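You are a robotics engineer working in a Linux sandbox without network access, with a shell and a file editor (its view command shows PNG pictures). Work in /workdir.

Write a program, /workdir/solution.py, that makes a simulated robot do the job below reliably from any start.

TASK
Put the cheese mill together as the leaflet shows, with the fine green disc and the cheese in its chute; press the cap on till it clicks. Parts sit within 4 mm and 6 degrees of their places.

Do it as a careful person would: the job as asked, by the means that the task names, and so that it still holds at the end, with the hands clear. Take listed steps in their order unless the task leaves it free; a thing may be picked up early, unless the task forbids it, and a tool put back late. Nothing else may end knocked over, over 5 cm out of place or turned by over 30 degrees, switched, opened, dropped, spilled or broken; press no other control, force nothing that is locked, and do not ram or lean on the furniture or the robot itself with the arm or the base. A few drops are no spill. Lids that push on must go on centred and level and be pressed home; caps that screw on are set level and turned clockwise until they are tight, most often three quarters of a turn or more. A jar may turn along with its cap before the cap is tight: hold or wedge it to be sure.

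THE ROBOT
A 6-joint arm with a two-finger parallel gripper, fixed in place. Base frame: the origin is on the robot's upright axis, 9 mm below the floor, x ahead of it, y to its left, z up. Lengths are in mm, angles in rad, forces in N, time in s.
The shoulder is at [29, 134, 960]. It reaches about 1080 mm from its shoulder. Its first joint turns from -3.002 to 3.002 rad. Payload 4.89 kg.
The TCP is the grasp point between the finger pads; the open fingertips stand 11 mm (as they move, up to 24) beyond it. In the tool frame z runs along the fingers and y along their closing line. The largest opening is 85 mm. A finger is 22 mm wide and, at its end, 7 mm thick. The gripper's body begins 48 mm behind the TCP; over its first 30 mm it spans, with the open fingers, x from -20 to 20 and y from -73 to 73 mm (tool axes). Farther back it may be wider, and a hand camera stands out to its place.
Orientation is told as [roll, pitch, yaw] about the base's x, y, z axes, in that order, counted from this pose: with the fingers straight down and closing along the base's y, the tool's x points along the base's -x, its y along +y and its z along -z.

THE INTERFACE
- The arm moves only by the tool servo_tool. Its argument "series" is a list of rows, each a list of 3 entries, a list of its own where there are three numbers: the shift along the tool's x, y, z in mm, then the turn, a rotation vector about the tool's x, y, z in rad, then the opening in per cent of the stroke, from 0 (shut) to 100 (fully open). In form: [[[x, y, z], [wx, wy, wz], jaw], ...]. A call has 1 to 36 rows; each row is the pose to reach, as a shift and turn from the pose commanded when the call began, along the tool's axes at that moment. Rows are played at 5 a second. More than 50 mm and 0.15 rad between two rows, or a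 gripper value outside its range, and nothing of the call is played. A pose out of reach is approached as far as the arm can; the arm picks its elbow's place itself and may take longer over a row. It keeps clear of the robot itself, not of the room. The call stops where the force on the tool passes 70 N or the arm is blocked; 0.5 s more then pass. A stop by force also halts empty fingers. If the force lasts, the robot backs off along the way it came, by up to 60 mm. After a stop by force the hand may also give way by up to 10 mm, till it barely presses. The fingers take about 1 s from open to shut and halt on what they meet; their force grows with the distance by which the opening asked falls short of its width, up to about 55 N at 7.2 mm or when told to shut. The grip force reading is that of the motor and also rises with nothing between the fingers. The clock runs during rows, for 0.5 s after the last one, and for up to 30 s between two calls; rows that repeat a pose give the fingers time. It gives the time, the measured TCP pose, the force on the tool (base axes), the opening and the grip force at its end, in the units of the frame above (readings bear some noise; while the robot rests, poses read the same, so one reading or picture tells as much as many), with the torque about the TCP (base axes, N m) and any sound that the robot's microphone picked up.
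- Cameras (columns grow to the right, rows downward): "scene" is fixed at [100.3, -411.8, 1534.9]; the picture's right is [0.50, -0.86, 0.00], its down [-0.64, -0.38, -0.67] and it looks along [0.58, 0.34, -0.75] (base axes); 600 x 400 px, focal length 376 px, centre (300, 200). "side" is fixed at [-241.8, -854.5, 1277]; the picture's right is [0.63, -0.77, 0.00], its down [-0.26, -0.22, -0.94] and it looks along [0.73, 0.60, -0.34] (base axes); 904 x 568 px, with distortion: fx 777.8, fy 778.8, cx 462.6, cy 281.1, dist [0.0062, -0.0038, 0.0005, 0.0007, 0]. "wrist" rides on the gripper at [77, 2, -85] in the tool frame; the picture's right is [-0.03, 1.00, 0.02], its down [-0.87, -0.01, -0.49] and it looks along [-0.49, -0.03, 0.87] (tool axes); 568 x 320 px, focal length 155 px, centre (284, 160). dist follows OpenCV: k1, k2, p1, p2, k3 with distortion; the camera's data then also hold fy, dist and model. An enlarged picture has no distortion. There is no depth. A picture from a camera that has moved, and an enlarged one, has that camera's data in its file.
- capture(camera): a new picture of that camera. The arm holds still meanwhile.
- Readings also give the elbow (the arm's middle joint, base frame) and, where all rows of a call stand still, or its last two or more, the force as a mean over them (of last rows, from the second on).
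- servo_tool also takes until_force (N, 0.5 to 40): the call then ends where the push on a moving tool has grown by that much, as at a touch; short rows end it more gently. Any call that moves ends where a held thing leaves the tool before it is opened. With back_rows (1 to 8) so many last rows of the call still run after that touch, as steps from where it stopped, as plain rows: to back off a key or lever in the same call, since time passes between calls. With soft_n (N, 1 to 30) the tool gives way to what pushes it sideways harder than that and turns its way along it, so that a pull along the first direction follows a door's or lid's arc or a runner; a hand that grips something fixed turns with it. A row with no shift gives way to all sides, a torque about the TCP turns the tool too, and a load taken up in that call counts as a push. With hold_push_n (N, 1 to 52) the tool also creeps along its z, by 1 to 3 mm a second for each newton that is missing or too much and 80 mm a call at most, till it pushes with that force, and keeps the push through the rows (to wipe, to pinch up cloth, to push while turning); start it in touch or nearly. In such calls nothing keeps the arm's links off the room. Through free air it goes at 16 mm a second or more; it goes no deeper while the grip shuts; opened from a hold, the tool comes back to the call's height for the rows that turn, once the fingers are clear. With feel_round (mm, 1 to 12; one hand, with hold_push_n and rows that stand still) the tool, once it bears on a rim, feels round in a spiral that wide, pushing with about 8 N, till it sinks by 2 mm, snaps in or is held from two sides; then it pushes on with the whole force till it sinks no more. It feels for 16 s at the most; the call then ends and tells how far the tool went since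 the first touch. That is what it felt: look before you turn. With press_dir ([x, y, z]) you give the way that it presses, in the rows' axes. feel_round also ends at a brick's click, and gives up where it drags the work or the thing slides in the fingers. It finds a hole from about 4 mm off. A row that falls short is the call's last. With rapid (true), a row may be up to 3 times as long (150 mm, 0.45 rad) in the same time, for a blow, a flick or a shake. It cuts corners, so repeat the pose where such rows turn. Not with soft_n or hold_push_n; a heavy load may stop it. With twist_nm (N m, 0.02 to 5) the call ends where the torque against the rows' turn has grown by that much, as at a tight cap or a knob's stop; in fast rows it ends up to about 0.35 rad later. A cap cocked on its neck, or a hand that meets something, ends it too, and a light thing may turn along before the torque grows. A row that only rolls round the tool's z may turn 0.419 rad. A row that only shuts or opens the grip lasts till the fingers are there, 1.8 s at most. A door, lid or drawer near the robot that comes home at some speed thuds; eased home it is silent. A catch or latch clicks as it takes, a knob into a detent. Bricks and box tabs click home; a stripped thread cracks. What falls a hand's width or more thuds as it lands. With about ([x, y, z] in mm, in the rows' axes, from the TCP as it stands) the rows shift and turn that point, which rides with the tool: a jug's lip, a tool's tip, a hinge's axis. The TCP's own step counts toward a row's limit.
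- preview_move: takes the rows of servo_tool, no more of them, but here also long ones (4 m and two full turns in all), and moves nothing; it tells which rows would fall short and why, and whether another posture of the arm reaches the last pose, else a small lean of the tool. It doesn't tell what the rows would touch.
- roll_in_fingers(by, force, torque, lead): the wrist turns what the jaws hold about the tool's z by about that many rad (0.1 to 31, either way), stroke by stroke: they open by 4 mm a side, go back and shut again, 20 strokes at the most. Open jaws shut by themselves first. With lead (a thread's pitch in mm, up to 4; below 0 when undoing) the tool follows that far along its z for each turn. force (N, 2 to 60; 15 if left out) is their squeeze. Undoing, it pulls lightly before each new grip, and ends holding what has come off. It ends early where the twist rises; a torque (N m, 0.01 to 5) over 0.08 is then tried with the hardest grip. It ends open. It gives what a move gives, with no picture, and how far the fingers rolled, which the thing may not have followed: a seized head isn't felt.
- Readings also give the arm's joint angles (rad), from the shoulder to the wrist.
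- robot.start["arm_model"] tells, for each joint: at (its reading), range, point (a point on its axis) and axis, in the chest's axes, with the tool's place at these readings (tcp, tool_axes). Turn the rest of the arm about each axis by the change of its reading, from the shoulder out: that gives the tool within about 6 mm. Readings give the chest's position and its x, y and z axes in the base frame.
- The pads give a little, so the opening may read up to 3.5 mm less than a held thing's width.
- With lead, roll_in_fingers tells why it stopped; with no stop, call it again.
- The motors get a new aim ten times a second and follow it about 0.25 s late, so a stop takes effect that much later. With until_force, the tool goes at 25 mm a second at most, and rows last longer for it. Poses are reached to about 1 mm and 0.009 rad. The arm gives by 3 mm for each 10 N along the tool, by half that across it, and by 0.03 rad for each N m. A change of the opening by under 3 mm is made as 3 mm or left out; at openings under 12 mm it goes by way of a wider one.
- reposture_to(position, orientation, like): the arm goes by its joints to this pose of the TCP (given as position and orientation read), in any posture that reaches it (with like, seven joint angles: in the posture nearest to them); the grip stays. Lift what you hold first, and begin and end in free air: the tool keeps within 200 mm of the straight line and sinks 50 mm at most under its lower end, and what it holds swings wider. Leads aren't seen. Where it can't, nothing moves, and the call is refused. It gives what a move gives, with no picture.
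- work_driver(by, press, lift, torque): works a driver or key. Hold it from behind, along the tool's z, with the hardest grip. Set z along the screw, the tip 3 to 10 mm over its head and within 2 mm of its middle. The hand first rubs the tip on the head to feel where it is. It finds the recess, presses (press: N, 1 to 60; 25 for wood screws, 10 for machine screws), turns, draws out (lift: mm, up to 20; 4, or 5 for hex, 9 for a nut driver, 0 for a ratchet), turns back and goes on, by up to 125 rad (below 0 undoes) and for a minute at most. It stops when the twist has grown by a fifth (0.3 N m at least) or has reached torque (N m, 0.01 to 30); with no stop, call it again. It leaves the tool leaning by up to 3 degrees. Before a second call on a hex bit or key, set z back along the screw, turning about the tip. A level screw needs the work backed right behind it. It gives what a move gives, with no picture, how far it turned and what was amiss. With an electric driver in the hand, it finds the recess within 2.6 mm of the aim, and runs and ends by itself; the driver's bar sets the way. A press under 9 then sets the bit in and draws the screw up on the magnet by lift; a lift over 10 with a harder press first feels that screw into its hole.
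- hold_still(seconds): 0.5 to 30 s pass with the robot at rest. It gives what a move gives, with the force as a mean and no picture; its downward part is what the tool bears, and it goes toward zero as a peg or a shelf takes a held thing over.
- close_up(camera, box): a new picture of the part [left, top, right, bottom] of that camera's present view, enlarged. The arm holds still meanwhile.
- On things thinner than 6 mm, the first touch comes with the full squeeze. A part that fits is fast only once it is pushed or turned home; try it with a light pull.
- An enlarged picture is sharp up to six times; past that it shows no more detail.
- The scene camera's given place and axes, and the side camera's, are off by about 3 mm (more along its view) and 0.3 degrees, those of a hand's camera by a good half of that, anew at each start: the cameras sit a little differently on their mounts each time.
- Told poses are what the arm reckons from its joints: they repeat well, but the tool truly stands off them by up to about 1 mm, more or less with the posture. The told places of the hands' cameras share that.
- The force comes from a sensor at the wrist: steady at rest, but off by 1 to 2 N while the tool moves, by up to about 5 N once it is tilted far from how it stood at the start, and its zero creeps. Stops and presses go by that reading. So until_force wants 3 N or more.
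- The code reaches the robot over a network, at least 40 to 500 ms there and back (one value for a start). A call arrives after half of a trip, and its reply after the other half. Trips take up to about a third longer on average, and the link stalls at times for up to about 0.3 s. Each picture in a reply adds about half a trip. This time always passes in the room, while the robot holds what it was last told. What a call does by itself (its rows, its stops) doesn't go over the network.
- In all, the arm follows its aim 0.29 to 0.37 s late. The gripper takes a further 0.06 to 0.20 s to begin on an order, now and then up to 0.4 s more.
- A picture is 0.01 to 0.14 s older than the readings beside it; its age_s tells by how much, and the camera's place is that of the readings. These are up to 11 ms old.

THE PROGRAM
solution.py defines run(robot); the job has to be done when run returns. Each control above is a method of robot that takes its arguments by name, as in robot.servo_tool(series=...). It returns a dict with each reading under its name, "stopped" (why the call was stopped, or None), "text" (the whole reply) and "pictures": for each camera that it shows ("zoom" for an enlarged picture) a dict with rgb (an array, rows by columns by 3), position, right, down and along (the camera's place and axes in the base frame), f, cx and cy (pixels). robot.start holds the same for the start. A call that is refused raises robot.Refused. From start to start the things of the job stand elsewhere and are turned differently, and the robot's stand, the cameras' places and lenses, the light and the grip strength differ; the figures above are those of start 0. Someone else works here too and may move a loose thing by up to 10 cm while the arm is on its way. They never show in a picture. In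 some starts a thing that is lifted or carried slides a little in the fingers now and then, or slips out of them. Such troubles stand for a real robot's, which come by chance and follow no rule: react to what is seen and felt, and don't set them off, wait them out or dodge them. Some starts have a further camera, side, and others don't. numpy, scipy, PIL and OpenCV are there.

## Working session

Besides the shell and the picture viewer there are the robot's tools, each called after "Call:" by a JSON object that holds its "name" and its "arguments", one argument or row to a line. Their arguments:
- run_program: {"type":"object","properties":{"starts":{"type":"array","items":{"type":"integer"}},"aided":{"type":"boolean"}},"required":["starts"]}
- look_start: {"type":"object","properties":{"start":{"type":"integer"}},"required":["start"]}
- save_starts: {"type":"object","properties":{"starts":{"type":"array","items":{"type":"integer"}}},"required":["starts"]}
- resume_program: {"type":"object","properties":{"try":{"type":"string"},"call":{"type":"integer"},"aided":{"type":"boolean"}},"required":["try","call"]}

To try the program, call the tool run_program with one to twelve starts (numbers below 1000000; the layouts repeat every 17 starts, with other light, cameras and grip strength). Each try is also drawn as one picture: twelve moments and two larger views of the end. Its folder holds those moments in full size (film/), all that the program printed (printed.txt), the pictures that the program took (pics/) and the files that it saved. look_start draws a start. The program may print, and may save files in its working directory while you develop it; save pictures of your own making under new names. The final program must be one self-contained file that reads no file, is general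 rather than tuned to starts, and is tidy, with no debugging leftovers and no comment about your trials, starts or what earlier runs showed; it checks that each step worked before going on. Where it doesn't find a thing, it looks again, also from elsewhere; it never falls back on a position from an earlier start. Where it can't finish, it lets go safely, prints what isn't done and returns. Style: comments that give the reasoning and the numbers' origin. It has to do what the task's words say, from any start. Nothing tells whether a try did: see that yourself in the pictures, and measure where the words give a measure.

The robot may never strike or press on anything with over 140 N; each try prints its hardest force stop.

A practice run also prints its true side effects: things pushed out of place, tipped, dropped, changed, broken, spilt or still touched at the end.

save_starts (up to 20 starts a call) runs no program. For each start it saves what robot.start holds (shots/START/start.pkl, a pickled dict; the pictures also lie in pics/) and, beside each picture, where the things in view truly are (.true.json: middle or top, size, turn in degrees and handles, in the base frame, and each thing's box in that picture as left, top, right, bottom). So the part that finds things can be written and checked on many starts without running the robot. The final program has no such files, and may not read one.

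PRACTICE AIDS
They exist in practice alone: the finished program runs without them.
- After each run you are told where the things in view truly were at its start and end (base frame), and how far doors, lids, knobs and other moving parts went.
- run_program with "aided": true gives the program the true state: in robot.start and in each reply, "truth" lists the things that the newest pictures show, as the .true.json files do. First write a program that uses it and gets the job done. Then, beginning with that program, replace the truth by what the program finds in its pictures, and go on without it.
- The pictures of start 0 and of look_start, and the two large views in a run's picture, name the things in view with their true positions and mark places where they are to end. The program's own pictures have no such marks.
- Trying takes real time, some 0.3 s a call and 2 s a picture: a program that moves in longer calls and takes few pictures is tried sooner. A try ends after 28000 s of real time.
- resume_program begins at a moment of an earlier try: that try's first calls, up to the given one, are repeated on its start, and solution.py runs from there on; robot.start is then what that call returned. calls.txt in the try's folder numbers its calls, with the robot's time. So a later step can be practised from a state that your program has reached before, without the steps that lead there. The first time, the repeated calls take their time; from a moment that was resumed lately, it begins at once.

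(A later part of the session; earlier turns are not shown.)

```bash
cd /workdir && cat src/10_geom* src/20_parts*
```

```text
import copy
import functools

import cv2
import numpy as np
from scipy import ndimage
from scipy.spatial.transform import Rotation

# ----------------------------------------------------------------------------------------------
# Poses: 4 x 4 matrices in the base frame, mm and rad
# ----------------------------------------------------------------------------------------------

UP = np.array([0.0, 0.0, 1.0])
THIRD = 2 * np.pi / 3


def pose(at=(0, 0, 0), turn=(0, 0, 0)):
    """The pose at a point, turned by a rotation vector."""
    matrix = np.eye(4)
    matrix[:3, :3] = Rotation.from_rotvec(turn).as_matrix()
    matrix[:3, 3] = at
    return matrix


def shift(x=0.0, y=0.0, z=0.0):
    return pose((x, y, z))


def spin(angle):
    return pose(turn=(0, 0, angle))


def pitch(angle):
    return pose(turn=(0, angle, 0))


def roll(angle):
    return pose(turn=(angle, 0, 0))


def upright(at, yaw=0.0):
    return pose(at, (0, 0, yaw))


def inv(matrix):
    return np.linalg.inv(matrix)


def apply(matrix, points):
    return np.asarray(points, float) @ matrix[:3, :3].T + matrix[:3, 3]


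def turn_of(matrix):
    return Rotation.from_matrix(matrix[:3, :3]).as_rotvec()


def yaw_of(matrix):
    return np.arctan2(matrix[1, 0] - matrix[0, 1], matrix[0, 0] + matrix[1, 1])


def tilt_of(matrix):
    return np.arccos(np.clip(matrix[2, 2], -1, 1))


def wrap(angle, period=2 * np.pi):
    return (angle + period / 2) % period - period / 2


def heading(angle):
    return np.array([np.cos(angle), np.sin(angle), 0.0])


def bearing(vector):
    return np.arctan2(vector[1], vector[0])


def length(vector):
    return np.linalg.norm(vector, axis=-1)


def apart(a, b):
    """The level distance between two poses."""
    return length(a[:2, 3] - b[:2, 3])


# ----------------------------------------------------------------------------------------------
# Shapes: unions of round and square solids, which give their edges and tell what they hide
# ----------------------------------------------------------------------------------------------

SKIN = 0.15     # solids hide only what lies this far behind their surface, so not their own edges


def ticks(low, high, step=7.0):
    """Even steps from low to high, both included, none longer than step."""
    return np.linspace(low, high, int(np.ceil((high - low) / step)) + 1)


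def grid(*axes):
    return np.stack(np.meshgrid(*axes, indexing="ij"), -1)


def slab(start, step, low, high):
    """The range of t over which start + t * step lies between low and high."""
    step = np.where(np.abs(step) < 1e-9, 1e-9, step)
    a, b = (low - start) / step, (high - start) / step
    return np.minimum(a, b), np.maximum(a, b)


def line_edge(a, b, outward, step):
    """Rows of [point, tangent, way into free air] along a straight edge, short of its corners."""
    a, b = np.array(a, float), np.array(b, float)
    count = max(1, int(length(b - a) / step))
    points = a + np.outer((np.arange(count) + 1) / (count + 1), b - a)
    return np.hstack([points, np.tile(np.r_[(b - a) / length(b - a), outward], (count, 1))])


class Round:
    """An upright cylinder or cone, with or without a bore. Pairs of radii are (bottom, top).

    edges names those that show: b and t for the bottom and top rims, B and T for the bore's, s for
    the sides.
    """

    def __init__(self, z0, z1, radius, bore=0.0, at=(0, 0), edges="btBTs"):
        self.z, self.edge_names = (z0, z1), edges
        self.radius, self.bore = np.broadcast_to(radius, 2), np.broadcast_to(bore, 2)
        self.frame = shift(at[0], at[1])

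    def edges(self, eye, step):
        for name, radius, z, side, end in zip("btBT", [*self.radius, *self.bore], self.z * 2,
                                              (1, 1, -1, -1), (1, -1, 1, -1)):
            if radius > 0 and name in self.edge_names:
                angle = np.linspace(0, 2 * np.pi, max(16, int(2 * np.pi * radius / step)), False)
                c, s, one = np.cos(angle), np.sin(angle), np.ones(len(angle))
                yield np.c_[radius * c, radius * s, z * one, -s, c, 0 * one,
                            side * c, side * s, end * one]
        # The sides show where the line of sight grazes the cone, prolonged to the eye's height.
        grazing = self.size_at(self.radius, eye[2]) / max(length(eye[:2]), 1e-6)
        if "s" in self.edge_names and abs(grazing) < 1:
            for side in (-1, 1):
                out = heading(bearing(eye) + side * np.arccos(grazing))
                yield line_edge(out * self.radius[0] + UP * self.z[0],
                                out * self.radius[1] + UP * self.z[1], out, step)

    def size_at(self, pair, z):
        return pair[0] + (pair[1] - pair[0]) * (z - self.z[0]) / (self.z[1] - self.z[0])

    def fill(self):
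        """Points all through the solid, for tests of clearance."""
        return np.array([(radius * np.cos(a), radius * np.sin(a), z) for z in ticks(*self.z)
                         for radius in ticks(self.size_at(self.bore, z), self.size_at(self.radius, z))
                         for a in ticks(0, 2 * np.pi, 7 / (radius + 4))[1:]])

    def distance(self, points):
        """About the distance from the surface; below zero inside."""
        out, z = length(points[:, :2]), points[:, 2]
        level = np.clip(z, *self.z)
        across = out - self.size_at(self.radius, level)
        if self.bore[0] > 0:
            across = np.maximum(across, self.size_at(self.bore, level) - out)
        return np.maximum(across, np.maximum(self.z[0] - z, z - self.z[1]))

    def hides(self, points, eye):
        ray = eye - points
        near, far = slab(points[:, 2], ray[:, 2], self.z[0] + SKIN, self.z[1] - SKIN)
        near, far = np.maximum(near, 0), np.minimum(far, 1)

        def beyond(pair, t):
            at = points + ray * t[:, None]
            return length(at[:, :2]) - self.size_at(pair, at[:, 2])

        # Squared distance from the axis less squared radius is a parabola in t: try its vertex.
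        size = self.size_at(self.radius, points[:, 2])
        growth = self.size_at(self.radius, eye[2]) - size
        curve = np.maximum((ray[:, :2] ** 2).sum(1) - growth ** 2, 1e-9)
        vertex = np.clip((size * growth - (points * ray)[:, :2].sum(1)) / curve, near, far)
        hit = (near < far) & (np.min([beyond(self.radius, t) for t in (near, far, vertex)], 0) < -SKIN)
        if self.bore[0] > 0:
            hit &= np.maximum(beyond(self.bore, near), beyond(self.bore, far)) > SKIN
        return hit


class Block:
    """An upright box with half sizes half, with or without a square bore; edges as for Round."""

    def __init__(self, z0, z1, half, bore=0.0, at=(0, 0), yaw=0.0, edges="btBTs"):
        self.z, self.edge_names = (z0, z1), edges
        self.half, self.bore = np.broadcast_to(half, 2), bore
        self.frame = upright((at[0], at[1], 0), yaw)

    def edges(self, eye, step):
        corners = np.array([(1, 1), (-1, 1), (-1, -1), (1, -1), (1, 1)])
        for a, b in zip(corners, corners[1:]):
            for name, half, z, side, end in zip("btBT", [self.half] * 2 + [self.bore] * 2, self.z * 2,
                                                (1, 1, -1, -1), (1, -1, 1, -1)):
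                if np.min(half) > 0 and name in self.edge_names:
                    yield line_edge([*a * half, z], [*b * half, z], [*side * (a + b) / 2, end], step)
            if "s" in self.edge_names:
                yield line_edge([*a * self.half, self.z[0]], [*a * self.half, self.z[1]], [*a, 0], step)

    def fill(self):
        points = grid(*(ticks(-half, half) for half in self.half), ticks(*self.z)).reshape(-1, 3)
        return points[np.abs(points[:, :2]).max(1) >= self.bore]

    def distance(self, points):
        out = np.abs(points[:, :2])
        across = (out - self.half).max(1)
        if self.bore > 0:
            across = np.maximum(across, self.bore - out.max(1))
        return np.maximum(across, np.maximum(self.z[0] - points[:, 2], points[:, 2] - self.z[1]))

    def hides(self, points, eye):
        ray = eye - points
        near, far = slab(points, ray, np.r_[-self.half, self.z[0]] + SKIN,
                         np.r_[self.half, self.z[1]] - SKIN)
        near, far = np.maximum(near.max(1), 0), np.minimum(far.min(1), 1)
        hit = near < far
        if self.bore > 0:
            ends = [np.abs(points + ray * t[:, None])[:, :2].max(1) for t in (near, far)]
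            hit &= np.maximum(*ends) > self.bore + SKIN
        return hit


class Shape:
    """A union of solids; step is the spacing of the samples on its edges."""

    def __init__(self, step, *solids):
        self.step, self.solids = step, solids
        self.into = [inv(solid.frame) for solid in solids]
        self.points = np.vstack([apply(solid.frame, solid.fill()) for solid in solids])
        self.middle = (self.points.min(0) + self.points.max(0)) / 2
        self.radius = length(self.points - self.middle).max()
        self.known_aspects = {}

    def distance(self, points):
        return np.min([s.distance(apply(m, points)) for s, m in zip(self.solids, self.into)], 0)

    def hides(self, points, eye):
        return np.any([s.hides(apply(m, points), apply(m, eye))
                       for s, m in zip(self.solids, self.into)], 0)

    def edges(self, eye):
        """Points and tangents of all edges, but for those where two solids join flush."""
        points, tangents, probes = [], [], []
        for solid, into in zip(self.solids, self.into):
            for edge in solid.edges(apply(into, eye), self.step):
                points.append(apply(solid.frame, edge[:, :3]))
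                tangents.append(edge[:, 3:6] @ solid.frame[:3, :3].T)
                probes.append(apply(solid.frame, edge[:, :3] + 0.3 * edge[:, 6:]))
        free = self.distance(np.vstack(probes)) > 0
        return np.vstack(points)[free], np.vstack(tangents)[free]

    def aspect(self, sector):
        """64 of the edge points seen from one sector of the sphere, then each 1 mm along its edge."""
        if sector not in self.known_aspects:
            polar, around = np.pi / 16 * np.array(divmod(sector, 32))
            way = np.sin(polar) * heading(around) + np.cos(polar) * UP
            points, tangents = self.edges(self.middle + 400 * way)
            seen = ~self.hides(points, self.middle + 400 * way) * (1 - (tangents @ way) ** 2)
            some = np.searchsorted(seen.cumsum(), (np.arange(64) + 0.5) / 64 * seen.sum())
            self.known_aspects[sector] = np.float32([*points[some], *(points + tangents)[some]])
        return self.known_aspects[sector]

    def aspects(self, eyes):
        x, y, z = (eyes - self.middle).T
        polar, around = np.rint(16 / np.pi * np.arctan2([np.hypot(x, y), y], [z, x])).astype(int)
        sectors, index = np.unique(32 * polar + around % 32, return_inverse=True)
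        return np.array([self.aspect(sector) for sector in sectors])[index]


def joined(items):
    """One shape, in the base frame, from several (shape, pose)."""
    solids = []
    for shape, at in items:
        for solid in map(copy.copy, shape.solids):
            solid.frame = at @ solid.frame
            solids.append(solid)
    return Shape(2.5, *solids)


# ----------------------------------------------------------------------------------------------
# The parts, as measured in close-ups from several sides. Each has its origin on its axis, at its foot.
# ----------------------------------------------------------------------------------------------

# The legs stand 122, 116 and 122 degrees apart, so housing and lid fit only one way round.
LEG_ANGLES = np.radians([90, 212, 328])
LEG_PLACES = [70 * heading(angle) for angle in LEG_ANGLES]
CHUTE = (0.0, -33.0)


def lugs(height):
    for angle, at in zip(LEG_ANGLES, LEG_PLACES):
        yield Round(0, height, 10.4, 5, at)
        yield Block(0, height, (5, 10.4), at=59 * heading(angle), yaw=angle, edges="bt")
        for side in (-1, 1):
            beside = 67 * heading(angle) + side * 8 * heading(angle + np.pi / 2)
            yield Block(0, height, (3, 2.4), at=beside, yaw=angle, edges="")


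BASE = Shape(2.5, Round(0, 17.3, 88, edges="ts"), Round(17.3, 20, (88, 86), edges=""),
             Round(20, 24, 45.9, 41.75, edges="tT"),
             *[Round(20, 38, 11.85, 7.25, at, edges="btTs") for at in LEG_PLACES])
CUP = Shape(2.5, Round(0, 3.2, (38, 40), edges=""), Round(3.2, 47.5, (40, 46.8), (37.6, 44.6), edges="btBs"))
LEG = Shape(1.2, Round(0, 86, 6.95), Round(86, 115, 3.95, edges="bs"), Round(115, 119, (3.95, 2.2), edges="ts"))
HOUSING = Shape(2.5, Round(0, 22, 55.85, 51.85), Round(0, 12, 10.8, 5.4), *lugs(8),
                *[Block(0, 7, (22, 2.6), at=32 * heading(a), yaw=a, edges="bt") for a in LEG_ANGLES])
SPINDLE = Shape(1.2, Round(0, 16, 4.95, edges="bs"), Round(16, 20.2, 10.95), Round(20.2, 106, 4.95, edges="bs"),
                Round(106, 108, (4.95, 3.45), edges="t"))
DISC = Shape(2, Round(0, 2.2, 49.9, edges="t"), Round(2.2, 2.6, 46.3, edges="b"),
             Round(2.4, 18, 9.95, 5.5, edges="btTs"))
LID = Shape(2, Round(0, 3.6, 56.15, 11.5), Block(3.6, 36, 16, 13, CHUTE), *lugs(3.6))
CHEESE = Shape(1, Block(0.7, 21.4, 10.8))
PUSHER = Shape(1.2, Block(0.3, 25.3, 11.4, edges="bs"), Block(25.3, 34.9, 14.65))
CRANK = Shape(1.5, Round(0, 60, 9.9, 5.4), Block(54.4, 59.8, (27, 5.8), at=(35, 0)),
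              Round(63, 83, 8.9, at=(55, 0), edges="s"), Round(83, 88.3, (8.9, 6), at=(55, 0), edges="bts"))
CAP = Shape(1, Round(0, 14.2, 11, 5.3, edges="btBs"), Round(14.2, 17, (11, 3), edges=""))
RACK = Shape(4, Block(0, 22, (125.1, 25)))
```

```bash
cd /workdir && cat src/30_fit* src/32_search* src/35_spot*
```

```text
# ----------------------------------------------------------------------------------------------
# Pictures, and fitting shapes to the edges in them
# ----------------------------------------------------------------------------------------------

class Picture:
    """A picture with its pinhole camera; screens are (shape, pose) of what blocks its view."""

    def __init__(self, data):
        self.rgb = np.asarray(data["rgb"], np.float32)
        self.f, self.centre = data["f"], np.array([data["cx"], data["cy"]]) - 0.5
        axes = Rotation.from_matrix(np.array([data[k] for k in ("right", "down", "along")]).T)
        self.told = self.camera = pose(data["position"], axes.as_rotvec())
        self.size = np.array(self.rgb.shape[1::-1])
        self.screens = []
        self.smooth = cv2.GaussianBlur(self.rgb, (0, 0), 0.8)
        # Most of a picture is plain, so the median step between pixels is its grain.
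        self.grain = np.median(length(np.diff(self.smooth[::4], axis=1)))

    @property
    def eye(self):
        return self.camera[:3, 3]

    def project(self, points):
        """Pixels and depths."""
        local = (np.asarray(points) - self.eye) @ self.camera[:3, :3]
        return self.centre + self.f * local[..., :2] / np.maximum(local[..., 2:], 1), local[..., 2]

    def on_level(self, pixel, z):
        """The point at height z that a pixel shows."""
        ray = self.camera[:3, :3] @ np.r_[(np.asarray(pixel) - self.centre) / self.f, 1]
        return self.eye + ray * (z - self.eye[2]) / min(ray[2], -1e-3)

    def hidden(self, points, screens):
        hidden = np.zeros(len(points), bool)
        rays = (points - self.eye) / length(points - self.eye)[:, None]
        for shape, at in screens:
            near = ~hidden & (length(np.cross(rays, apply(at, shape.middle) - self.eye)) < shape.radius + 1)
            if near.any():
                hidden[near] = shape.hides(apply(inv(at), points[near]), apply(inv(at), self.eye))
        return hidden

    def shows(self, points, screens=()):
        pixels, depth = self.project(points)
        seen = (depth > 20) & (pixels > 2).all(1) & (pixels < self.size - 3).all(1)
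        seen[seen] = ~self.hidden(points[seen], [*self.screens, *screens])
        return seen

    def outline(self, shape, at, screens=()):
        """The visible edge points of a shape, their pixels and the edges' normals in the picture."""
        points, tangents = shape.edges(apply(inv(at), self.eye))
        points, tangents = apply(at, points), tangents @ at[:3, :3].T
        pixels, depth = self.project(points)
        along = (self.project(points + 0.1 * tangents)[0] - pixels) / 0.1
        # An edge that points nearly at the camera is too foreshortened to tell anything.
        seen = self.shows(points, [(shape, at), *screens]) & (length(along) * depth > 0.2 * self.f)
        normals = along[seen, ::-1] * (1, -1)
        return points[seen], pixels[seen], normals / length(normals)[:, None]

    def colours(self, pixels):
        grid = np.asarray(pixels, np.float32).reshape(len(pixels), -1, 2)
        return cv2.remap(self.smooth, grid, None, cv2.INTER_CUBIC, borderMode=cv2.BORDER_REPLICATE)

    def clearness(self, step, brightness):
        """0 to 1: how surely a colour step per pixel is an edge, and not grain or wood figure."""
        return step ** 2 / (step ** 2 + (1.5 * self.grain + 0.015 * brightness + 0.5) ** 2)

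    def edges_across(self, pixels, normals, reach):
        """Along each normal, per pixel step: how clear an edge peaks there, and exactly where."""
        steps = np.arange(-reach - 2, reach + 3)
        line = pixels[:, None] + normals[:, None] * steps[:, None]
        beside = normals[:, None, ::-1] * (1.2, -1.2)
        profile = sum(self.colours(line + k * beside) for k in (-1, 0, 1)) / 3
        slope = length(profile[:, 2:] - profile[:, :-2]) / 2
        before, here, after = slope[:, :-2], slope[:, 1:-1], slope[:, 2:]
        # Sharpening in the camera rings beside strong edges; those echoes are left out.
        peak = (here >= before) & (here > after) & (here > 0.25 * cv2.dilate(here, np.ones((1, 9))))
        place = steps[2:-2] + peak * 0.5 * (after - before) / np.maximum(2 * here - before - after, 1e-6)
        return peak * self.clearness(here, profile[:, 2:-2].mean(2)), place

    def depths(self, screens, floor):
        """For every 4th pixel, the depth at which its view ends on a screen or on the level floor."""
        pixels = grid(*(np.arange(2, size + 2, 4) for size in self.size))
        rays = np.dstack([(pixels - self.centre) / self.f, np.ones(pixels.shape[:2])]).reshape(-1, 3)
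        rays = rays @ self.camera[:3, :3].T
        far = (floor - self.eye[2]) / np.minimum(rays[:, 2], -0.05)
        for screen in [*self.screens, *screens]:
            hit = np.flatnonzero(self.hidden(self.eye + rays * far[:, None], [screen]))
            step = far[hit]
            for _ in range(8 if len(hit) else 0):
                step = step / 2
                far[hit] -= step * self.hidden(self.eye + rays[hit] * (far[hit] - step)[:, None], [screen])
        return far.reshape(pixels.shape[:2])


def twist_rows(points, pulls, frame):
    """How edge offsets change with a small shift and turn in a frame; pulls is their change per mm."""
    axes = frame[:3, :3]
    return np.hstack([pulls @ axes, np.cross(points - frame[:3, 3], pulls) @ axes])


class Fit:
    """A shape's pose, refined till its edges lie on those in the pictures.

    slack holds the uncertainty of the first guess: three shifts and three turns in the axes of frame
    (level axes at the shape if left out). With mount_slack, the hand camera's seat is refined too.
    score is the share of the edges that were found, spread the uncertainty that is left.
    """

    def __init__(self, shape, at, pictures, slack, frame=None, screens=(), mount_slack=None,
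                 widths=(4.0, 2.0, 1.2, 0.8)):
        frame = shift(*at[:3, 3]) if frame is None else frame
        stiffness = np.diag(1 / np.maximum(np.r_[slack, mount_slack or [0] * 6], 1e-6) ** 2)
        cameras = [picture.camera for picture in pictures]
        change = np.zeros(12)
        self.at, self.score, self.count, self.spread = at, 0.0, 0, np.array(slack)
        for width in widths:
            found = [self.measure(shape, picture, frame, screens, int(3 * width + 1)) for picture in pictures]
            found = [item for item in found if item]
            if not found:
                return
            rows, clear, place = (np.vstack(column) for column in zip(*found))
            more, every = np.zeros(12), np.arange(len(rows))
            for _ in range(6):
                # Each sample takes the clearest edge near where it is now expected.
                likely = clear * np.exp(-0.5 * ((place - (rows @ more)[:, None]) / width) ** 2)
                best = likely.argmax(1)
                # Neighbouring samples share their errors, so each counts as good to 1.5 widths only.
                weighted = rows.T * likely[every, best] / (1.5 * width) ** 2
                normal = weighted @ rows + stiffness
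                more = np.linalg.solve(normal, weighted @ place[every, best] - stiffness @ change)
            change += more
            self.at = frame @ pose(change[:3], change[3:6]) @ inv(frame) @ at
            self.mount = pose(change[6:9], change[9:])
            if mount_slack:
                for picture, camera in zip(pictures, cameras):
                    picture.camera = camera @ self.mount
        miss = place - (rows @ more)[:, None]
        self.count = len(rows)
        self.score = (clear * np.exp(-0.5 * (miss / 1.5) ** 2)).max(1).sum() / (self.count + 5)
        self.spread = np.sqrt(np.diag(np.linalg.inv(normal)))[:6]

    def measure(self, shape, picture, frame, screens, reach):
        points, pixels, normals = picture.outline(shape, self.at, screens)
        if len(points) < 5:
            return None
        pulls = np.c_[normals * picture.f, -(normals * (pixels - picture.centre)).sum(1)]
        pulls = pulls @ picture.camera[:3, :3].T / picture.project(points)[1][:, None]
        rows = np.hstack([twist_rows(points, pulls, frame), -twist_rows(points, pulls, picture.camera)])
        return (rows, *picture.edges_across(pixels, normals, reach))


# ----------------------------------------------------------------------------------------------
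# Searching pictures for a shape, to give the fit its first guess
# ----------------------------------------------------------------------------------------------

def poses_from(turns, places, anchor):
    """The poses that turn a shape about its point anchor and put that point at the places."""
    poses = np.tile(np.eye(4), (len(places), 1, 1))
    poses[:, :3, :3], poses[:, :3, 3] = turns, places - turns @ anchor
    return poses


class Search:
    """Rates many poses of a shape at once by the edges that the known things (screens) don't explain."""

    def __init__(self, shape, near, pictures, screens, floor):
        self.shape, self.near, self.pictures = shape, near, pictures
        self.depths = [picture.depths(screens, floor) for picture in pictures]
        self.edges = [self.strange_edges(picture, screens) for picture in pictures]

    @staticmethod
    def strange_edges(picture, screens):
        """For 8 directions, how clear an edge runs across that direction at each pixel."""
        gx, gy = (cv2.Sobel(picture.smooth, cv2.CV_32F, *order) / 8 for order in ((1, 0), (0, 1)))
        xx, xy, yy = (gx * gx).sum(2), (gx * gy).sum(2), (gy * gy).sum(2)
        step = np.sqrt(xx + yy)
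        ridge = step > 0.6 * cv2.dilate(step, np.ones((3, 3)))
        clear = picture.clearness(step / 1.5, picture.smooth.mean(2)) * ridge
        for i, (shape, at) in enumerate(screens):
            points, pixels, normals = picture.outline(shape, at, screens[:i] + screens[i + 1:])
            half = normals[:, ::-1] * (0.5, -0.5) * shape.step * picture.f / picture.project(points)[1][:, None]
            cv2.polylines(clear, list(np.int32(np.rint(np.stack([pixels - half, pixels + half], 1)))), False, 0, 4)
        direction = 0.5 * np.arctan2(2 * xy, xx - yy)
        return [clear * np.cos(direction - np.float32(k * np.pi / 8)) ** 8 for k in range(8)]

    def rate(self, poses, slack):
        """For each pose, the share of the shape's edges that are found within slack mm."""
        total, count = np.zeros((2, len(poses)))
        for picture, depths, edges in zip(self.pictures, self.depths, self.edges):
            reach = int(np.clip(slack * picture.f / length(self.near - picture.eye), 1, 20))
            disc = cv2.getStructuringElement(cv2.MORPH_ELLIPSE, (2 * reach + 1,) * 2)
            maps = np.array([cv2.GaussianBlur(cv2.dilate(e, disc), (0, 0), 0.5 * reach + 0.3) for e in edges])
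            # Clutter has edges in all directions, so those along the wrong one count against it.
            maps -= 0.5 * np.roll(maps, 4, 0)
            for start in range(0, len(poses), 2000):
                some = slice(start, start + 2000)
                local = np.float32(inv(picture.camera) @ poses[some])
                turns, places = local[:, :3, :3], local[:, None, :3, 3]
                points = self.shape.aspects(-(places @ turns)[:, 0]) @ turns.transpose(0, 2, 1) + places
                depth = np.maximum(points[..., 2], 1)
                u, v = (points[..., k] / depth * float(picture.f) + float(picture.centre[k] + 0.5) for k in (0, 1))
                way = np.rint(np.arctan2(u[:, :64] - u[:, 64:], v[:, 64:] - v[:, :64]) * (8 / np.pi)).astype(int) & 7
                u, v = u[:, :64].astype(int), v[:, :64].astype(int)
                seen = (u >= 0) & (v >= 0) & (u < picture.size[0]) & (v < picture.size[1])
                u, v = u * seen, v * seen
                seen &= depth[:, :64] < depths[u >> 2, v >> 2] + 3 + slack
                total[some] += (maps[way, v, u] * seen).sum(1)
                count[some] += seen.sum(1)
        # Hidden edges count as a fifth of a miss, or a pose could win by showing next to nothing.
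        return total / (0.8 * count + 0.2 * 64 * len(self.pictures))

    def level(self, at, pivot, span, step, yaws):
        """The best pose, and its rating, of those shifted level within span and yawed about a pivot."""
        offsets = ticks(-span, span, step)
        places = pivot + grid(offsets, offsets, [0]).reshape(-1, 3)
        anchor = apply(inv(at), pivot)
        poses = np.vstack([poses_from((spin(yaw) @ at)[:3, :3], places, anchor) for yaw in yaws])
        ratings = self.rate(poses, 0.6 * step)
        return poses[ratings.argmax()], ratings.max()

    def anyhow(self, places, rests):
        """A few unlike poses that rate best, turned any way, with the shape's core at one of the places.

        Half of the random guesses start from the turns in which it rests on a level top. The best
        ones breed the next guesses, while the slack narrows.
        """
        random, shape = np.random.default_rng(0), self.shape
        core = shape.points[length(shape.points - shape.middle).argmin()]
        count = int(2500 * shape.radius)
        turns = Rotation.from_quat(random.normal(size=(count, 4))).as_matrix()
        yaws = Rotation.from_rotvec(np.outer(random.uniform(-np.pi, np.pi, count // 2), UP)).as_matrix()
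        turns[:count // 2] = yaws @ random.choice(np.array(rests)[:, :3, :3], count // 2)
        spots = random.choice(places, count) + random.normal(0, 2.5, (count, 3))
        for slack in np.geomspace(2 + shape.radius / 30, 0.7, 8):
            order = np.argsort(-self.rate(poses_from(turns, spots, core), slack))[:20000]
            # One parent for each cell of place and axis keeps the guesses varied.
            cells = np.c_[spots[order], shape.radius * turns[order, :, 2], 6 * turns[order, :, 0]] // 8
            best = order[np.sort(np.unique(cells, axis=0, return_index=True)[1])[:int(150 * slack)]]
            turns, spots = turns[best], spots[best]
            parents = random.integers(len(best), size=20000)
            jolts = Rotation.from_rotvec(random.normal(0, 1.3 * slack / shape.radius, (len(parents), 3)))
            turns = np.vstack([turns, jolts.as_matrix() @ turns[parents]])
            spots = np.vstack([spots, spots[parents] + random.normal(0, 0.7 * slack, (len(parents), 3))])
        unlike = []
        for at in poses_from(turns, spots, core)[:len(best)]:
            if all(shape.distance(apply(inv(other) @ at, shape.points)).max() > 2 + shape.radius / 15
                   or other[:3, 2] @ at[:3, 2] < 0 for other in unlike):
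                unlike.append(at)
        return unlike[:6]


# ----------------------------------------------------------------------------------------------
# Overviews: colour and change propose places, and the edges in a close-up then decide
# ----------------------------------------------------------------------------------------------

CELL = 2.5          # mm per cell of a plan; the smallest part is 22 mm wide
PLAN_REACH = 650    # how far a plan goes from its centre: about as far as the overview shows

# What marks each colour, from the logarithms of red, green and blue. Only differences between a
# place and its surroundings are used, so the light's strength and cast drop out.
COLOURS = {
    "dark": lambda r, g, b: -np.maximum(r, g),
    "white": lambda r, g, b: (g + b) / 2,
    "teal": lambda r, g, b: (g + b) / 2 - r,
    "green": lambda r, g, b: g - (r + b) / 2,
    "yellow": lambda r, g, b: g + np.minimum(g - b - 0.5, 0) + 2 * np.minimum(g - r + 0.25, 0),
    "red": lambda r, g, b: r - g,
}


class Mark:
    """What gives a standing part away from above: a ring of one colour about its point at."""

    def __init__(self, colour, inner, outer, at):
        self.colour, self.inner, self.outer, self.at = COLOURS[colour], inner, outer, np.array(at, float)


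def ring_mean(values, inner, outer, eighth=None):
    """The mean over a ring about each cell, or over one eighth of that ring."""
    steps = CELL * np.arange(-int(outer / CELL), int(outer / CELL) + 1)
    x, y = np.meshgrid(steps, steps)
    ring = (np.hypot(x, y) >= inner) & (np.hypot(x, y) <= outer)
    if eighth is not None:
        ring &= abs(wrap(np.arctan2(y, x) - eighth * np.pi / 4)) < np.pi / 8
    return cv2.filter2D(np.float32(values), -1, ring.astype(np.float32) / ring.sum())


def logs(rgb):
    """Logarithms of colours; the offset keeps the grain of dark things from counting as colour."""
    return np.log(np.maximum(rgb, 0) + 20)


def tint(rgb):
    return logs(rgb) - logs(rgb).mean(-1, keepdims=True)


class Overview:
    """Wide pictures from high above a centre, read as plans: grids that are true to scale at one height."""

    def __init__(self, pictures, centre):
        self.pictures, self.corner = pictures, centre[:2] - PLAN_REACH
        self.axes = [ticks(c - PLAN_REACH, c + PLAN_REACH, CELL + 1e-6) for c in centre[:2]]

    def places(self, z):
        return grid(*self.axes, [z])[:, :, 0]

    def cells(self, points):
        index = np.clip(np.rint((points[..., :2] - self.corner) / CELL), 0, len(self.axes[0]) - 1).astype(int)
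        return index[..., 0], index[..., 1]

    def plans(self, z):
        """For each picture, the colours at height z and where it shows them."""
        places = self.places(z)
        for picture in self.pictures:
            yield picture.colours(picture.project(places)[0]), picture.shows(places.reshape(-1, 3)).reshape(places.shape[:2])

    def bare(self, base):
        """Where the table is bare: its tint is nearer to that round the base than to the base's grey."""
        out = length(self.places(base[2, 3]) - base[:3, 3])
        bare = np.zeros(out.shape, bool)
        for rgb, seen in self.plans(base[2, 3]):
            tints = tint(rgb)
            wood, grey = (np.median(tints[abs(out - radius) < 15], 0) for radius in (125, 50))
            bare |= seen & (1.3 * length(tints - wood) < length(tints - grey))
        # Specks of wrong tint are smoothed away, and only the piece round the base is table.
        pieces = ndimage.label(ring_mean(bare, 0, 10) > 0.7)[0]
        return pieces == 1 + np.bincount(pieces[out < 200], minlength=2)[1:].argmax()

    def marks(self, mark, z, allowed):
        """The places at height z where a mark stands out, and by how much, the clearest first."""
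        total, weight = 0, 0.3
        for rgb, seen in self.plans(z):
            marked = mark.colour(*logs(rgb).transpose(2, 0, 1))
            # The directions in which it stands out least count: a bar or a rim stands out in the others.
            steps = [ring_mean(marked, mark.inner, mark.outer, k if mark.inner else None)
                     - ring_mean(marked, mark.outer + 6, mark.outer + 15, k) for k in range(8)]
            shown = ring_mean(seen, 0, mark.outer + 15) ** 4
            total, weight = total + shown * np.sort(steps, 0)[:4 if mark.inner else 2].mean(0), weight + shown
        response, places = allowed * total / weight, self.places(z)
        for _ in range(12):
            if response.max() < 0.02:
                return
            place = places[np.unravel_index(response.argmax(), response.shape)]
            yield place, response.max()
            response[length(places - place) < mark.outer + 15] = 0

    def changes(self, earlier, screens, floor, ceiling):
        """Clusters of the points under a ceiling that have changed in all pictures that show them."""
        points = np.vstack([self.places(z)[::2, ::2][ceiling[::2, ::2] > z]
                            for z in np.arange(floor + 3, ceiling.max(), 6)])
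        shown, changed = np.zeros((2, len(points)))
        for old, new in zip(earlier.pictures, self.pictures):
            corners = np.float32([new.size * corner for corner in np.ndindex(2, 2)])
            there = np.float32(old.project(np.array([new.on_level(corner, floor) for corner in corners]))[0])
            was = logs(cv2.warpPerspective(old.smooth, cv2.getPerspectiveTransform(there, corners),
                                           new.size.tolist(), borderMode=cv2.BORDER_REPLICATE))
            now = logs(new.smooth) - np.median(logs(new.smooth) - was, (0, 1))
            # The arm comes back to within a pixel, so any colour from the neighbouring pixels passes.
            cross = cv2.getStructuringElement(cv2.MORPH_CROSS, (3, 3))
            step = np.maximum(now - cv2.dilate(was, cross), cv2.erode(was, cross) - now).max(2)
            mask = cv2.dilate(np.uint8(cv2.blur(step, (3, 3)) > 0.06), np.ones((5, 5)))
            pixels, depth = new.project(points)
            seen = (pixels > 3).all(1) & (pixels < new.size - 4).all(1)
            u, v = (pixels.T * seen + 0.5).astype(int)
            seen &= depth < ndimage.minimum_filter(new.depths(screens, floor - 30), 2)[u >> 2, v >> 2] + 3
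            shown, changed = shown + seen, changed + seen * mask[v, u]
        points = points[(changed == shown) & (shown > 0)]
        plan = np.zeros(ceiling.shape, bool)
        plan[self.cells(points)] = True
        labels = ndimage.label(ndimage.binary_dilation(plan, iterations=3))[0][self.cells(points)]
        return [points[labels == label] for label in np.flatnonzero(np.bincount(labels) > 25)]
```

```bash
cd /workdir && cat src/40_arm* src/45_kit* src/50_eyes*
```

```text
# ----------------------------------------------------------------------------------------------
# The arm and its hand
# ----------------------------------------------------------------------------------------------

DOWN = np.diag([-1.0, 1.0, -1.0, 1.0])     # the tool at orientation [0, 0, 0]
STROKE = 85.0


def tip_length(opening):
    """How far the fingertips stand beyond the TCP: they swing from 11 mm open to 24 mm shut."""
    return 24 - 13 * (max(opening - 10, 0) / 75) ** 2


@functools.cache
def hand_shape(opening):
    """What of the hand stands in its camera's way: the pads, their linkages and the palm."""
    tip, gap = tip_length(opening), min(opening / 2, 8)
    pads = [Block(tip - 38, tip + 0.5, (11.6, 4.6), at=(0, side * (opening / 2 + 4))) for side in (-1, 1)]
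    links = [Block(-60, tip - 37, (21, 35), at=(0, side * (gap + 35))) for side in (-1, 1)]
    return Shape(5, Block(-200, -52, (21, 75)), *pads, *links)


@functools.cache
def hand_hull(opening):
    """The room that the hand needs: pads, linkage, body, wrist, camera and the box opposite to it."""
    tip, half = tip_length(opening), opening / 2
    return Shape(5, Block(tip - 35, tip, (11, half + 8)), Block(tip - 45, tip - 35, (18, half + 20)),
                 Block(-48, tip - 45, (18, min(half + 42, 73))), Block(-90, -48, (20, 73)),
                 Round(-320, -90, 42), Block(-125, -78, (32, 15), at=(66, 0)),
                 Block(-120, -80, (12, 18), at=(-42, 0)))


def rod(a, b, radius):
    """The shape and pose of a cylinder between two points."""
    turn = Rotation.align_vectors([b - a], [UP])[0].as_rotvec()
    return Shape(5, Round(0, length(b - a), radius)), pose(a, turn)


def lean_of(tool):
    """The rotation vector that takes straight down into the fingers' direction."""
    axis = np.cross(-UP, tool[:3, 2])
    return axis * np.arctan2(length(axis), -tool[2, 2]) / max(length(axis), 1e-9)


def facing(tool):
    """The tool's yaw: the way from its camera to its fingers."""
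    return yaw_of(tool @ DOWN)


class Arm:
    def __init__(self, robot):
        self.robot = robot
        self.read(robot.start)
        self.jaw = min(self.opening, STROKE)
        model = robot.start["arm_model"]
        point, across = np.array(model["point"]), np.array(model["axis"][1])
        self.pivot = point[0] + robot.start["chest position"]
        self.offset = (point[6] - point[0]) @ across
        self.links = sum(length(np.cross(point[b] - point[a], across)) for a, b in ((1, 3), (3, 4)))
        self.wrist_link, self.hand_link = length(point[6] - point[5]), length(model["tcp"] - point[6])

    def read(self, reply):
        turn = Rotation.from_euler("xyz", reply["orientation"]).as_rotvec()
        self.tool = pose(reply["position"], turn) @ DOWN
        self.force = np.array(reply.get("mean force", reply["wrist_force"]), float)
        self.opening, self.reply = reply["opening"], reply

    def azimuth(self, point):
        """The first joint's angle with the wrist over a point."""
        out = (np.asarray(point) - self.pivot)[:2]
        return bearing(out) - np.arcsin(min(1, self.offset / length(out)))

    def forearm(self, tool):
        """The level way that the arm points, the way of the wrist's first link, and where that begins."""
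        wrist = apply(tool, (0, 0, -self.hand_link))
        ahead = heading(self.azimuth(wrist))
        link = UP * (tool[:3, 2] @ ahead) - ahead * tool[2, 2]
        return ahead, link, wrist - self.wrist_link * link / max(length(link), 1e-9)

    def reaches(self, tool, floor):
        """Whether a pose leaves the elbow bent, the wrist off its stops and the forearm over a floor."""
        ahead, link, end = self.forearm(tool)
        span = np.hypot((end - self.pivot) @ ahead, end[2] - self.pivot[2])
        last_joint = np.arctan2(link @ tool[:3, 1], -link @ tool[:3, 0])
        return 160 < span < self.links - 12 and abs(last_joint) < 2.7 and end[2] - 45 > floor

    def screens(self):
        """What of the arm may stand in the way of the hand's camera."""
        ahead, link, end = self.forearm(self.tool)
        left = np.cross(UP, ahead)
        return [rod(end - 60 * link, end + 60 * link, 44), rod(end, end - 190 * left, 44),
                rod(end - 127 * left, np.array(self.reply["elbow"]), 48)]

    def between(self, start, goal, step):
        """Poses along a straight line, rolling the way that keeps the wrist off its stop."""
        yaws = [self.azimuth(t[:3, 3]) + wrap(facing(t) - self.azimuth(t[:3, 3])) for t in (start, goal)]
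        a, b = (np.r_[t[:3, 3], lean_of(t), yaw] for t, yaw in zip((start, goal), yaws))
        count = int(max(length(b[:3] - a[:3]) / step, length(b[3:] - a[3:]) / 0.11)) + 1
        return [pose(v[:3], v[3:6]) @ spin(v[6]) @ DOWN for v in np.linspace(a, b, count + 1)[1:]]

    def play(self, rows, **options):
        jaw = float(np.clip(100 * self.jaw / STROKE, 0, 100))
        series = [[row[:3, 3].tolist(), turn_of(row).tolist(), jaw] for row in rows]
        self.read(self.robot.servo_tool(series=series, **options))

    def move(self, *goals, steps=None, **options):
        """Go through the goals, each at its own mm per row; false if something stopped the tool."""
        path = [self.tool]
        for goal, step in zip(goals, steps or [35] * len(goals)):
            path += self.between(path[-1], goal, step)
        while len(path) > 1:
            # A call takes 36 rows, and its rotation vectors step evenly only up to about 2 rad.
            rows = [inv(path[0]) @ p for p in path[1:35]]
            rows = rows[:next((i for i, row in enumerate(rows) if length(turn_of(row)) > 2), None)]
            path = path[len(rows):]
            self.play(rows + rows[-1:] * (2 if len(path) == 1 else 0), **options)
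            if self.reply["stopped"]:
                return False
        return True

    def settle(self, goal, point):
        """Bring a point of the tool to where the goal has it: one move alone ends up to 1 mm off."""
        for _ in range(4):
            miss = apply(goal, point) - apply(self.tool, point)
            if length(miss[:2]) < 0.35 and abs(miss[2]) < 0.7:
                return
            self.move(shift(*0.8 * miss) @ self.tool)

    def clicked(self):
        heard = [line for line in self.reply["text"].splitlines() if line.startswith("heard")]
        return any("snap" in line or "click" in line for line in heard)

    def set_jaw(self, opening):
        self.jaw = opening
        self.play([np.eye(4)] * 4)


# ----------------------------------------------------------------------------------------------
# The kit: how each part can be held and where it goes
# ----------------------------------------------------------------------------------------------

class Grip:
    """The tool's pose in a part's frame, where that is width thick and touches the pads over span mm."""

    def __init__(self, tips, width, span):
        self.tool, self.width = tips @ shift(z=-tip_length(width)), width
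        self.opening = max(width + 12, 20)
        self.cost = 12 / span

    def clears(self, shape):
        """Whether the open hand meets the part nowhere but between its fingers."""
        points = apply(inv(self.tool), shape.points)
        beside = (abs(points[:, 1]) > self.width / 2 + 3) | (points[:, 2] < -46)
        return hand_hull(self.opening).distance(points[beside]).min(initial=9) > 1


def pinches(face, width, half, aims=(0,), depths=(12, 8, 4, 0, -2.5)):
    """Grips on a face, which is a frame's x-z plane within half sizes, from all sides in that plane.

    The fingertips reach by a depth beyond an aim on the frame's z axis.
    """
    touched = grid(ticks(-half[0], half[0], 2), [0], ticks(-half[1], half[1], 1)).reshape(-1, 3)
    grips = []
    for aim, side, lean, depth in grid(aims, (0, np.pi), np.arange(32) * np.pi / 16, depths).reshape(-1, 4):
        tips = shift(z=aim) @ spin(side) @ DOWN @ pitch(lean) @ shift(z=depth)
        local = apply(inv(tips), touched)
        on_pad = local[(abs(local[:, 0]) < 11) & (abs(local[:, 2] + 18) < 18)]
        if len(on_pad) and on_pad[:, 2].min() < -5:
            grips.append(Grip(face @ tips, width, max(np.ptp(on_pad[:, 2]), 1)))
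    return grips


class Part:
    """One part of the kit.

    ways counts the turns about its axis that leave it the same (24 stands for any). seat is its place
    in the base's frame, guide the part that centres it, and entry how far it goes in. It is let go
    drop mm over its seat. lying is its turn when it has fallen on its side.
    """

    def __init__(self, name, shape, ways, mark, seat=(0, 0, 0), guide="base", entry=0, grips=(), drop=0, lying=None):
        self.name, self.shape, self.mark, self.grips = name, shape, mark, grips
        self.seat, self.guide, self.entry, self.drop = shift(*seat), guide, entry, drop
        self.turns = [spin(2 * np.pi * k / ways) for k in range(ways)]
        self.rests = [np.eye(4)] + ([] if lying is None else [roll(lying), roll(-lying)])
        self.at, self.fitted = None, False

    def yaws(self, step):
        """The unlike yaws, so close together that the part's rim moves by a step from one to the next."""
        return [0.0] if len(self.turns) == 24 else ticks(0, 2 * np.pi / len(self.turns), step / self.shape.radius)[1:]

    @property
    def points(self):
        return apply(self.at, self.shape.points)

    @property
    def middle(self):
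        return apply(self.at, self.shape.middle)


def kit():
    """The parts in the leaflet's order. The seats follow from stacking the shapes."""
    leg = pinches(shift(z=43), 14, (0, 43), (30, 12))
    rim = pinches(shift(0, 44.2, 37.5) @ roll(-0.152), 4, (4, 10), depths=(6, 0))
    wall = [grip for angle in np.radians([29, 151, 270]) for grip in
            pinches(spin(angle - np.pi / 2) @ shift(0, 53.85, 11), 5, (4, 11), depths=(6, 0))]
    chute = [grip for yaw in (0, np.pi / 2) for grip in pinches(upright((*CHUTE, 20), yaw), 32, (16, 16), depths=(6, 0))]
    tube = [grip for yaw in (0, np.pi / 2) for grip in pinches(upright((0, 0, 30), yaw), 20, (0, 30), (18, -2))]
    return [
        Part("base", BASE, 1, Mark("white", 41, 47, (0, 0, 24))),
        *[Part("leg", LEG, 24, None, at + 20 * UP, "base", 18, leg, lying=np.pi / 2) for at in LEG_PLACES],
        Part("cup", CUP, 24, Mark("white", 10, 42, (0, 0, 36)), (0, 0, 21), "base", 4, rim, lying=1.42),
        Part("housing", HOUSING, 1, Mark("teal", 48, 57, (0, 0, 14)), (0, 0, 105.5), "base", 33, wall),
        Part("spindle", SPINDLE, 24, None, (0, 0, 101.5), "housing", 16,
             pinches(shift(z=63), 10, (0, 43), (13, -5)), lying=1.64),
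        # The spindle would meet the palm over the disc's last 8 mm, so the disc slides down those.
        Part("green disc", DISC, 24, Mark("green", 0, 10, (0, 0, 12)), (0, 0, 121.5), "spindle", 88,
             pinches(shift(z=10), 20, (0, 8), depths=(3, -1)), drop=9),
        Part("lid", LID, 1, Mark("white", 15, 52, (0, 0, 4)), (0, 0, 127.5), "green disc", 82, chute),
        # The fingers don't fit into the chute, so the cheese is let go when it is a third in.
        Part("cheese", CHEESE, 4, Mark("yellow", 0, 10, (0, 0, 16)), (*CHUTE, 123), "lid", 41,
             pinches(shift(z=11), 22, (10, 10), depths=(0, -2)), drop=32),
        # The pusher is let go just over the cheese, which a push would dent.
        Part("pusher", PUSHER, 4, Mark("dark", 0, 13, (0, 0, 22)), (*CHUTE, 144), "lid", 20,
             pinches(shift(z=30), 30, (13, 5), depths=(6, 3, 0))
             + pinches(shift(z=12), 23, (10, 11), depths=(3, 0)), drop=4, lying=1.44),
        Part("crank", CRANK, 1, Mark("red", 0, 9, (55, 0, 78)), (0, 0, 139.5), "spindle", 70, tube, lying=np.pi / 2),
        Part("cap", CAP, 24, Mark("red", 0, 9, (0, 0, 12)), (0, 0, 199), "spindle", 11,
             pinches(shift(z=7), 22, (0, 7), depths=(4, 1)), lying=np.pi / 2),
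    ]


class Eyes:
    """The hand's camera, with what is learnt about how it truly sits on its bracket."""

    def __init__(self, robot, arm):
        self.robot, self.arm = robot, arm
        self.whole = Picture(robot.start["pictures"]["wrist"])
        self.bracket = inv(arm.tool) @ self.whole.told
        self.correction = np.eye(4)

    def zoom(self, box):
        picture = Picture(self.robot.close_up(camera="wrist", box=[int(v) for v in box])["pictures"]["zoom"])
        picture.camera = picture.told @ self.correction
        picture.tool = picture.told @ inv(self.bracket)
        picture.screens = [(hand_shape(round(self.arm.opening)), picture.tool), *self.arm.screens()]
        return picture

    def snap(self, points, margin):
        """An enlarged picture that holds the points with a margin in mm."""
        self.whole.camera = self.arm.tool @ self.bracket @ self.correction
        pixels, depth = self.whole.project(np.atleast_2d(points))
        size, pad = self.whole.size, margin * self.whole.f / np.maximum(depth, 30)[:, None]
        low, high = np.clip((pixels - pad).min(0), 0, size), np.clip((pixels + pad).max(0), 0, size)
        half = size / 2 * np.clip(((high - low) / size).max(), 1 / 6, 1)
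        middle = np.clip((low + high) / 2, half, size - half)
        return self.zoom([*(middle - half), *(middle + half)])

    def view(self, point, yaw, distance, lean=(0, 0, 0), slant=0.14):
        """The tool's pose that shows a point from a distance, slant off the fingers' direction."""
        tool = pose(turn=lean) @ spin(yaw) @ DOWN
        seen = self.bracket[:3, 3] + distance * np.array([-np.sin(slant), 0, np.cos(slant)])
        return shift(*(point - apply(tool, seen))) @ tool
```

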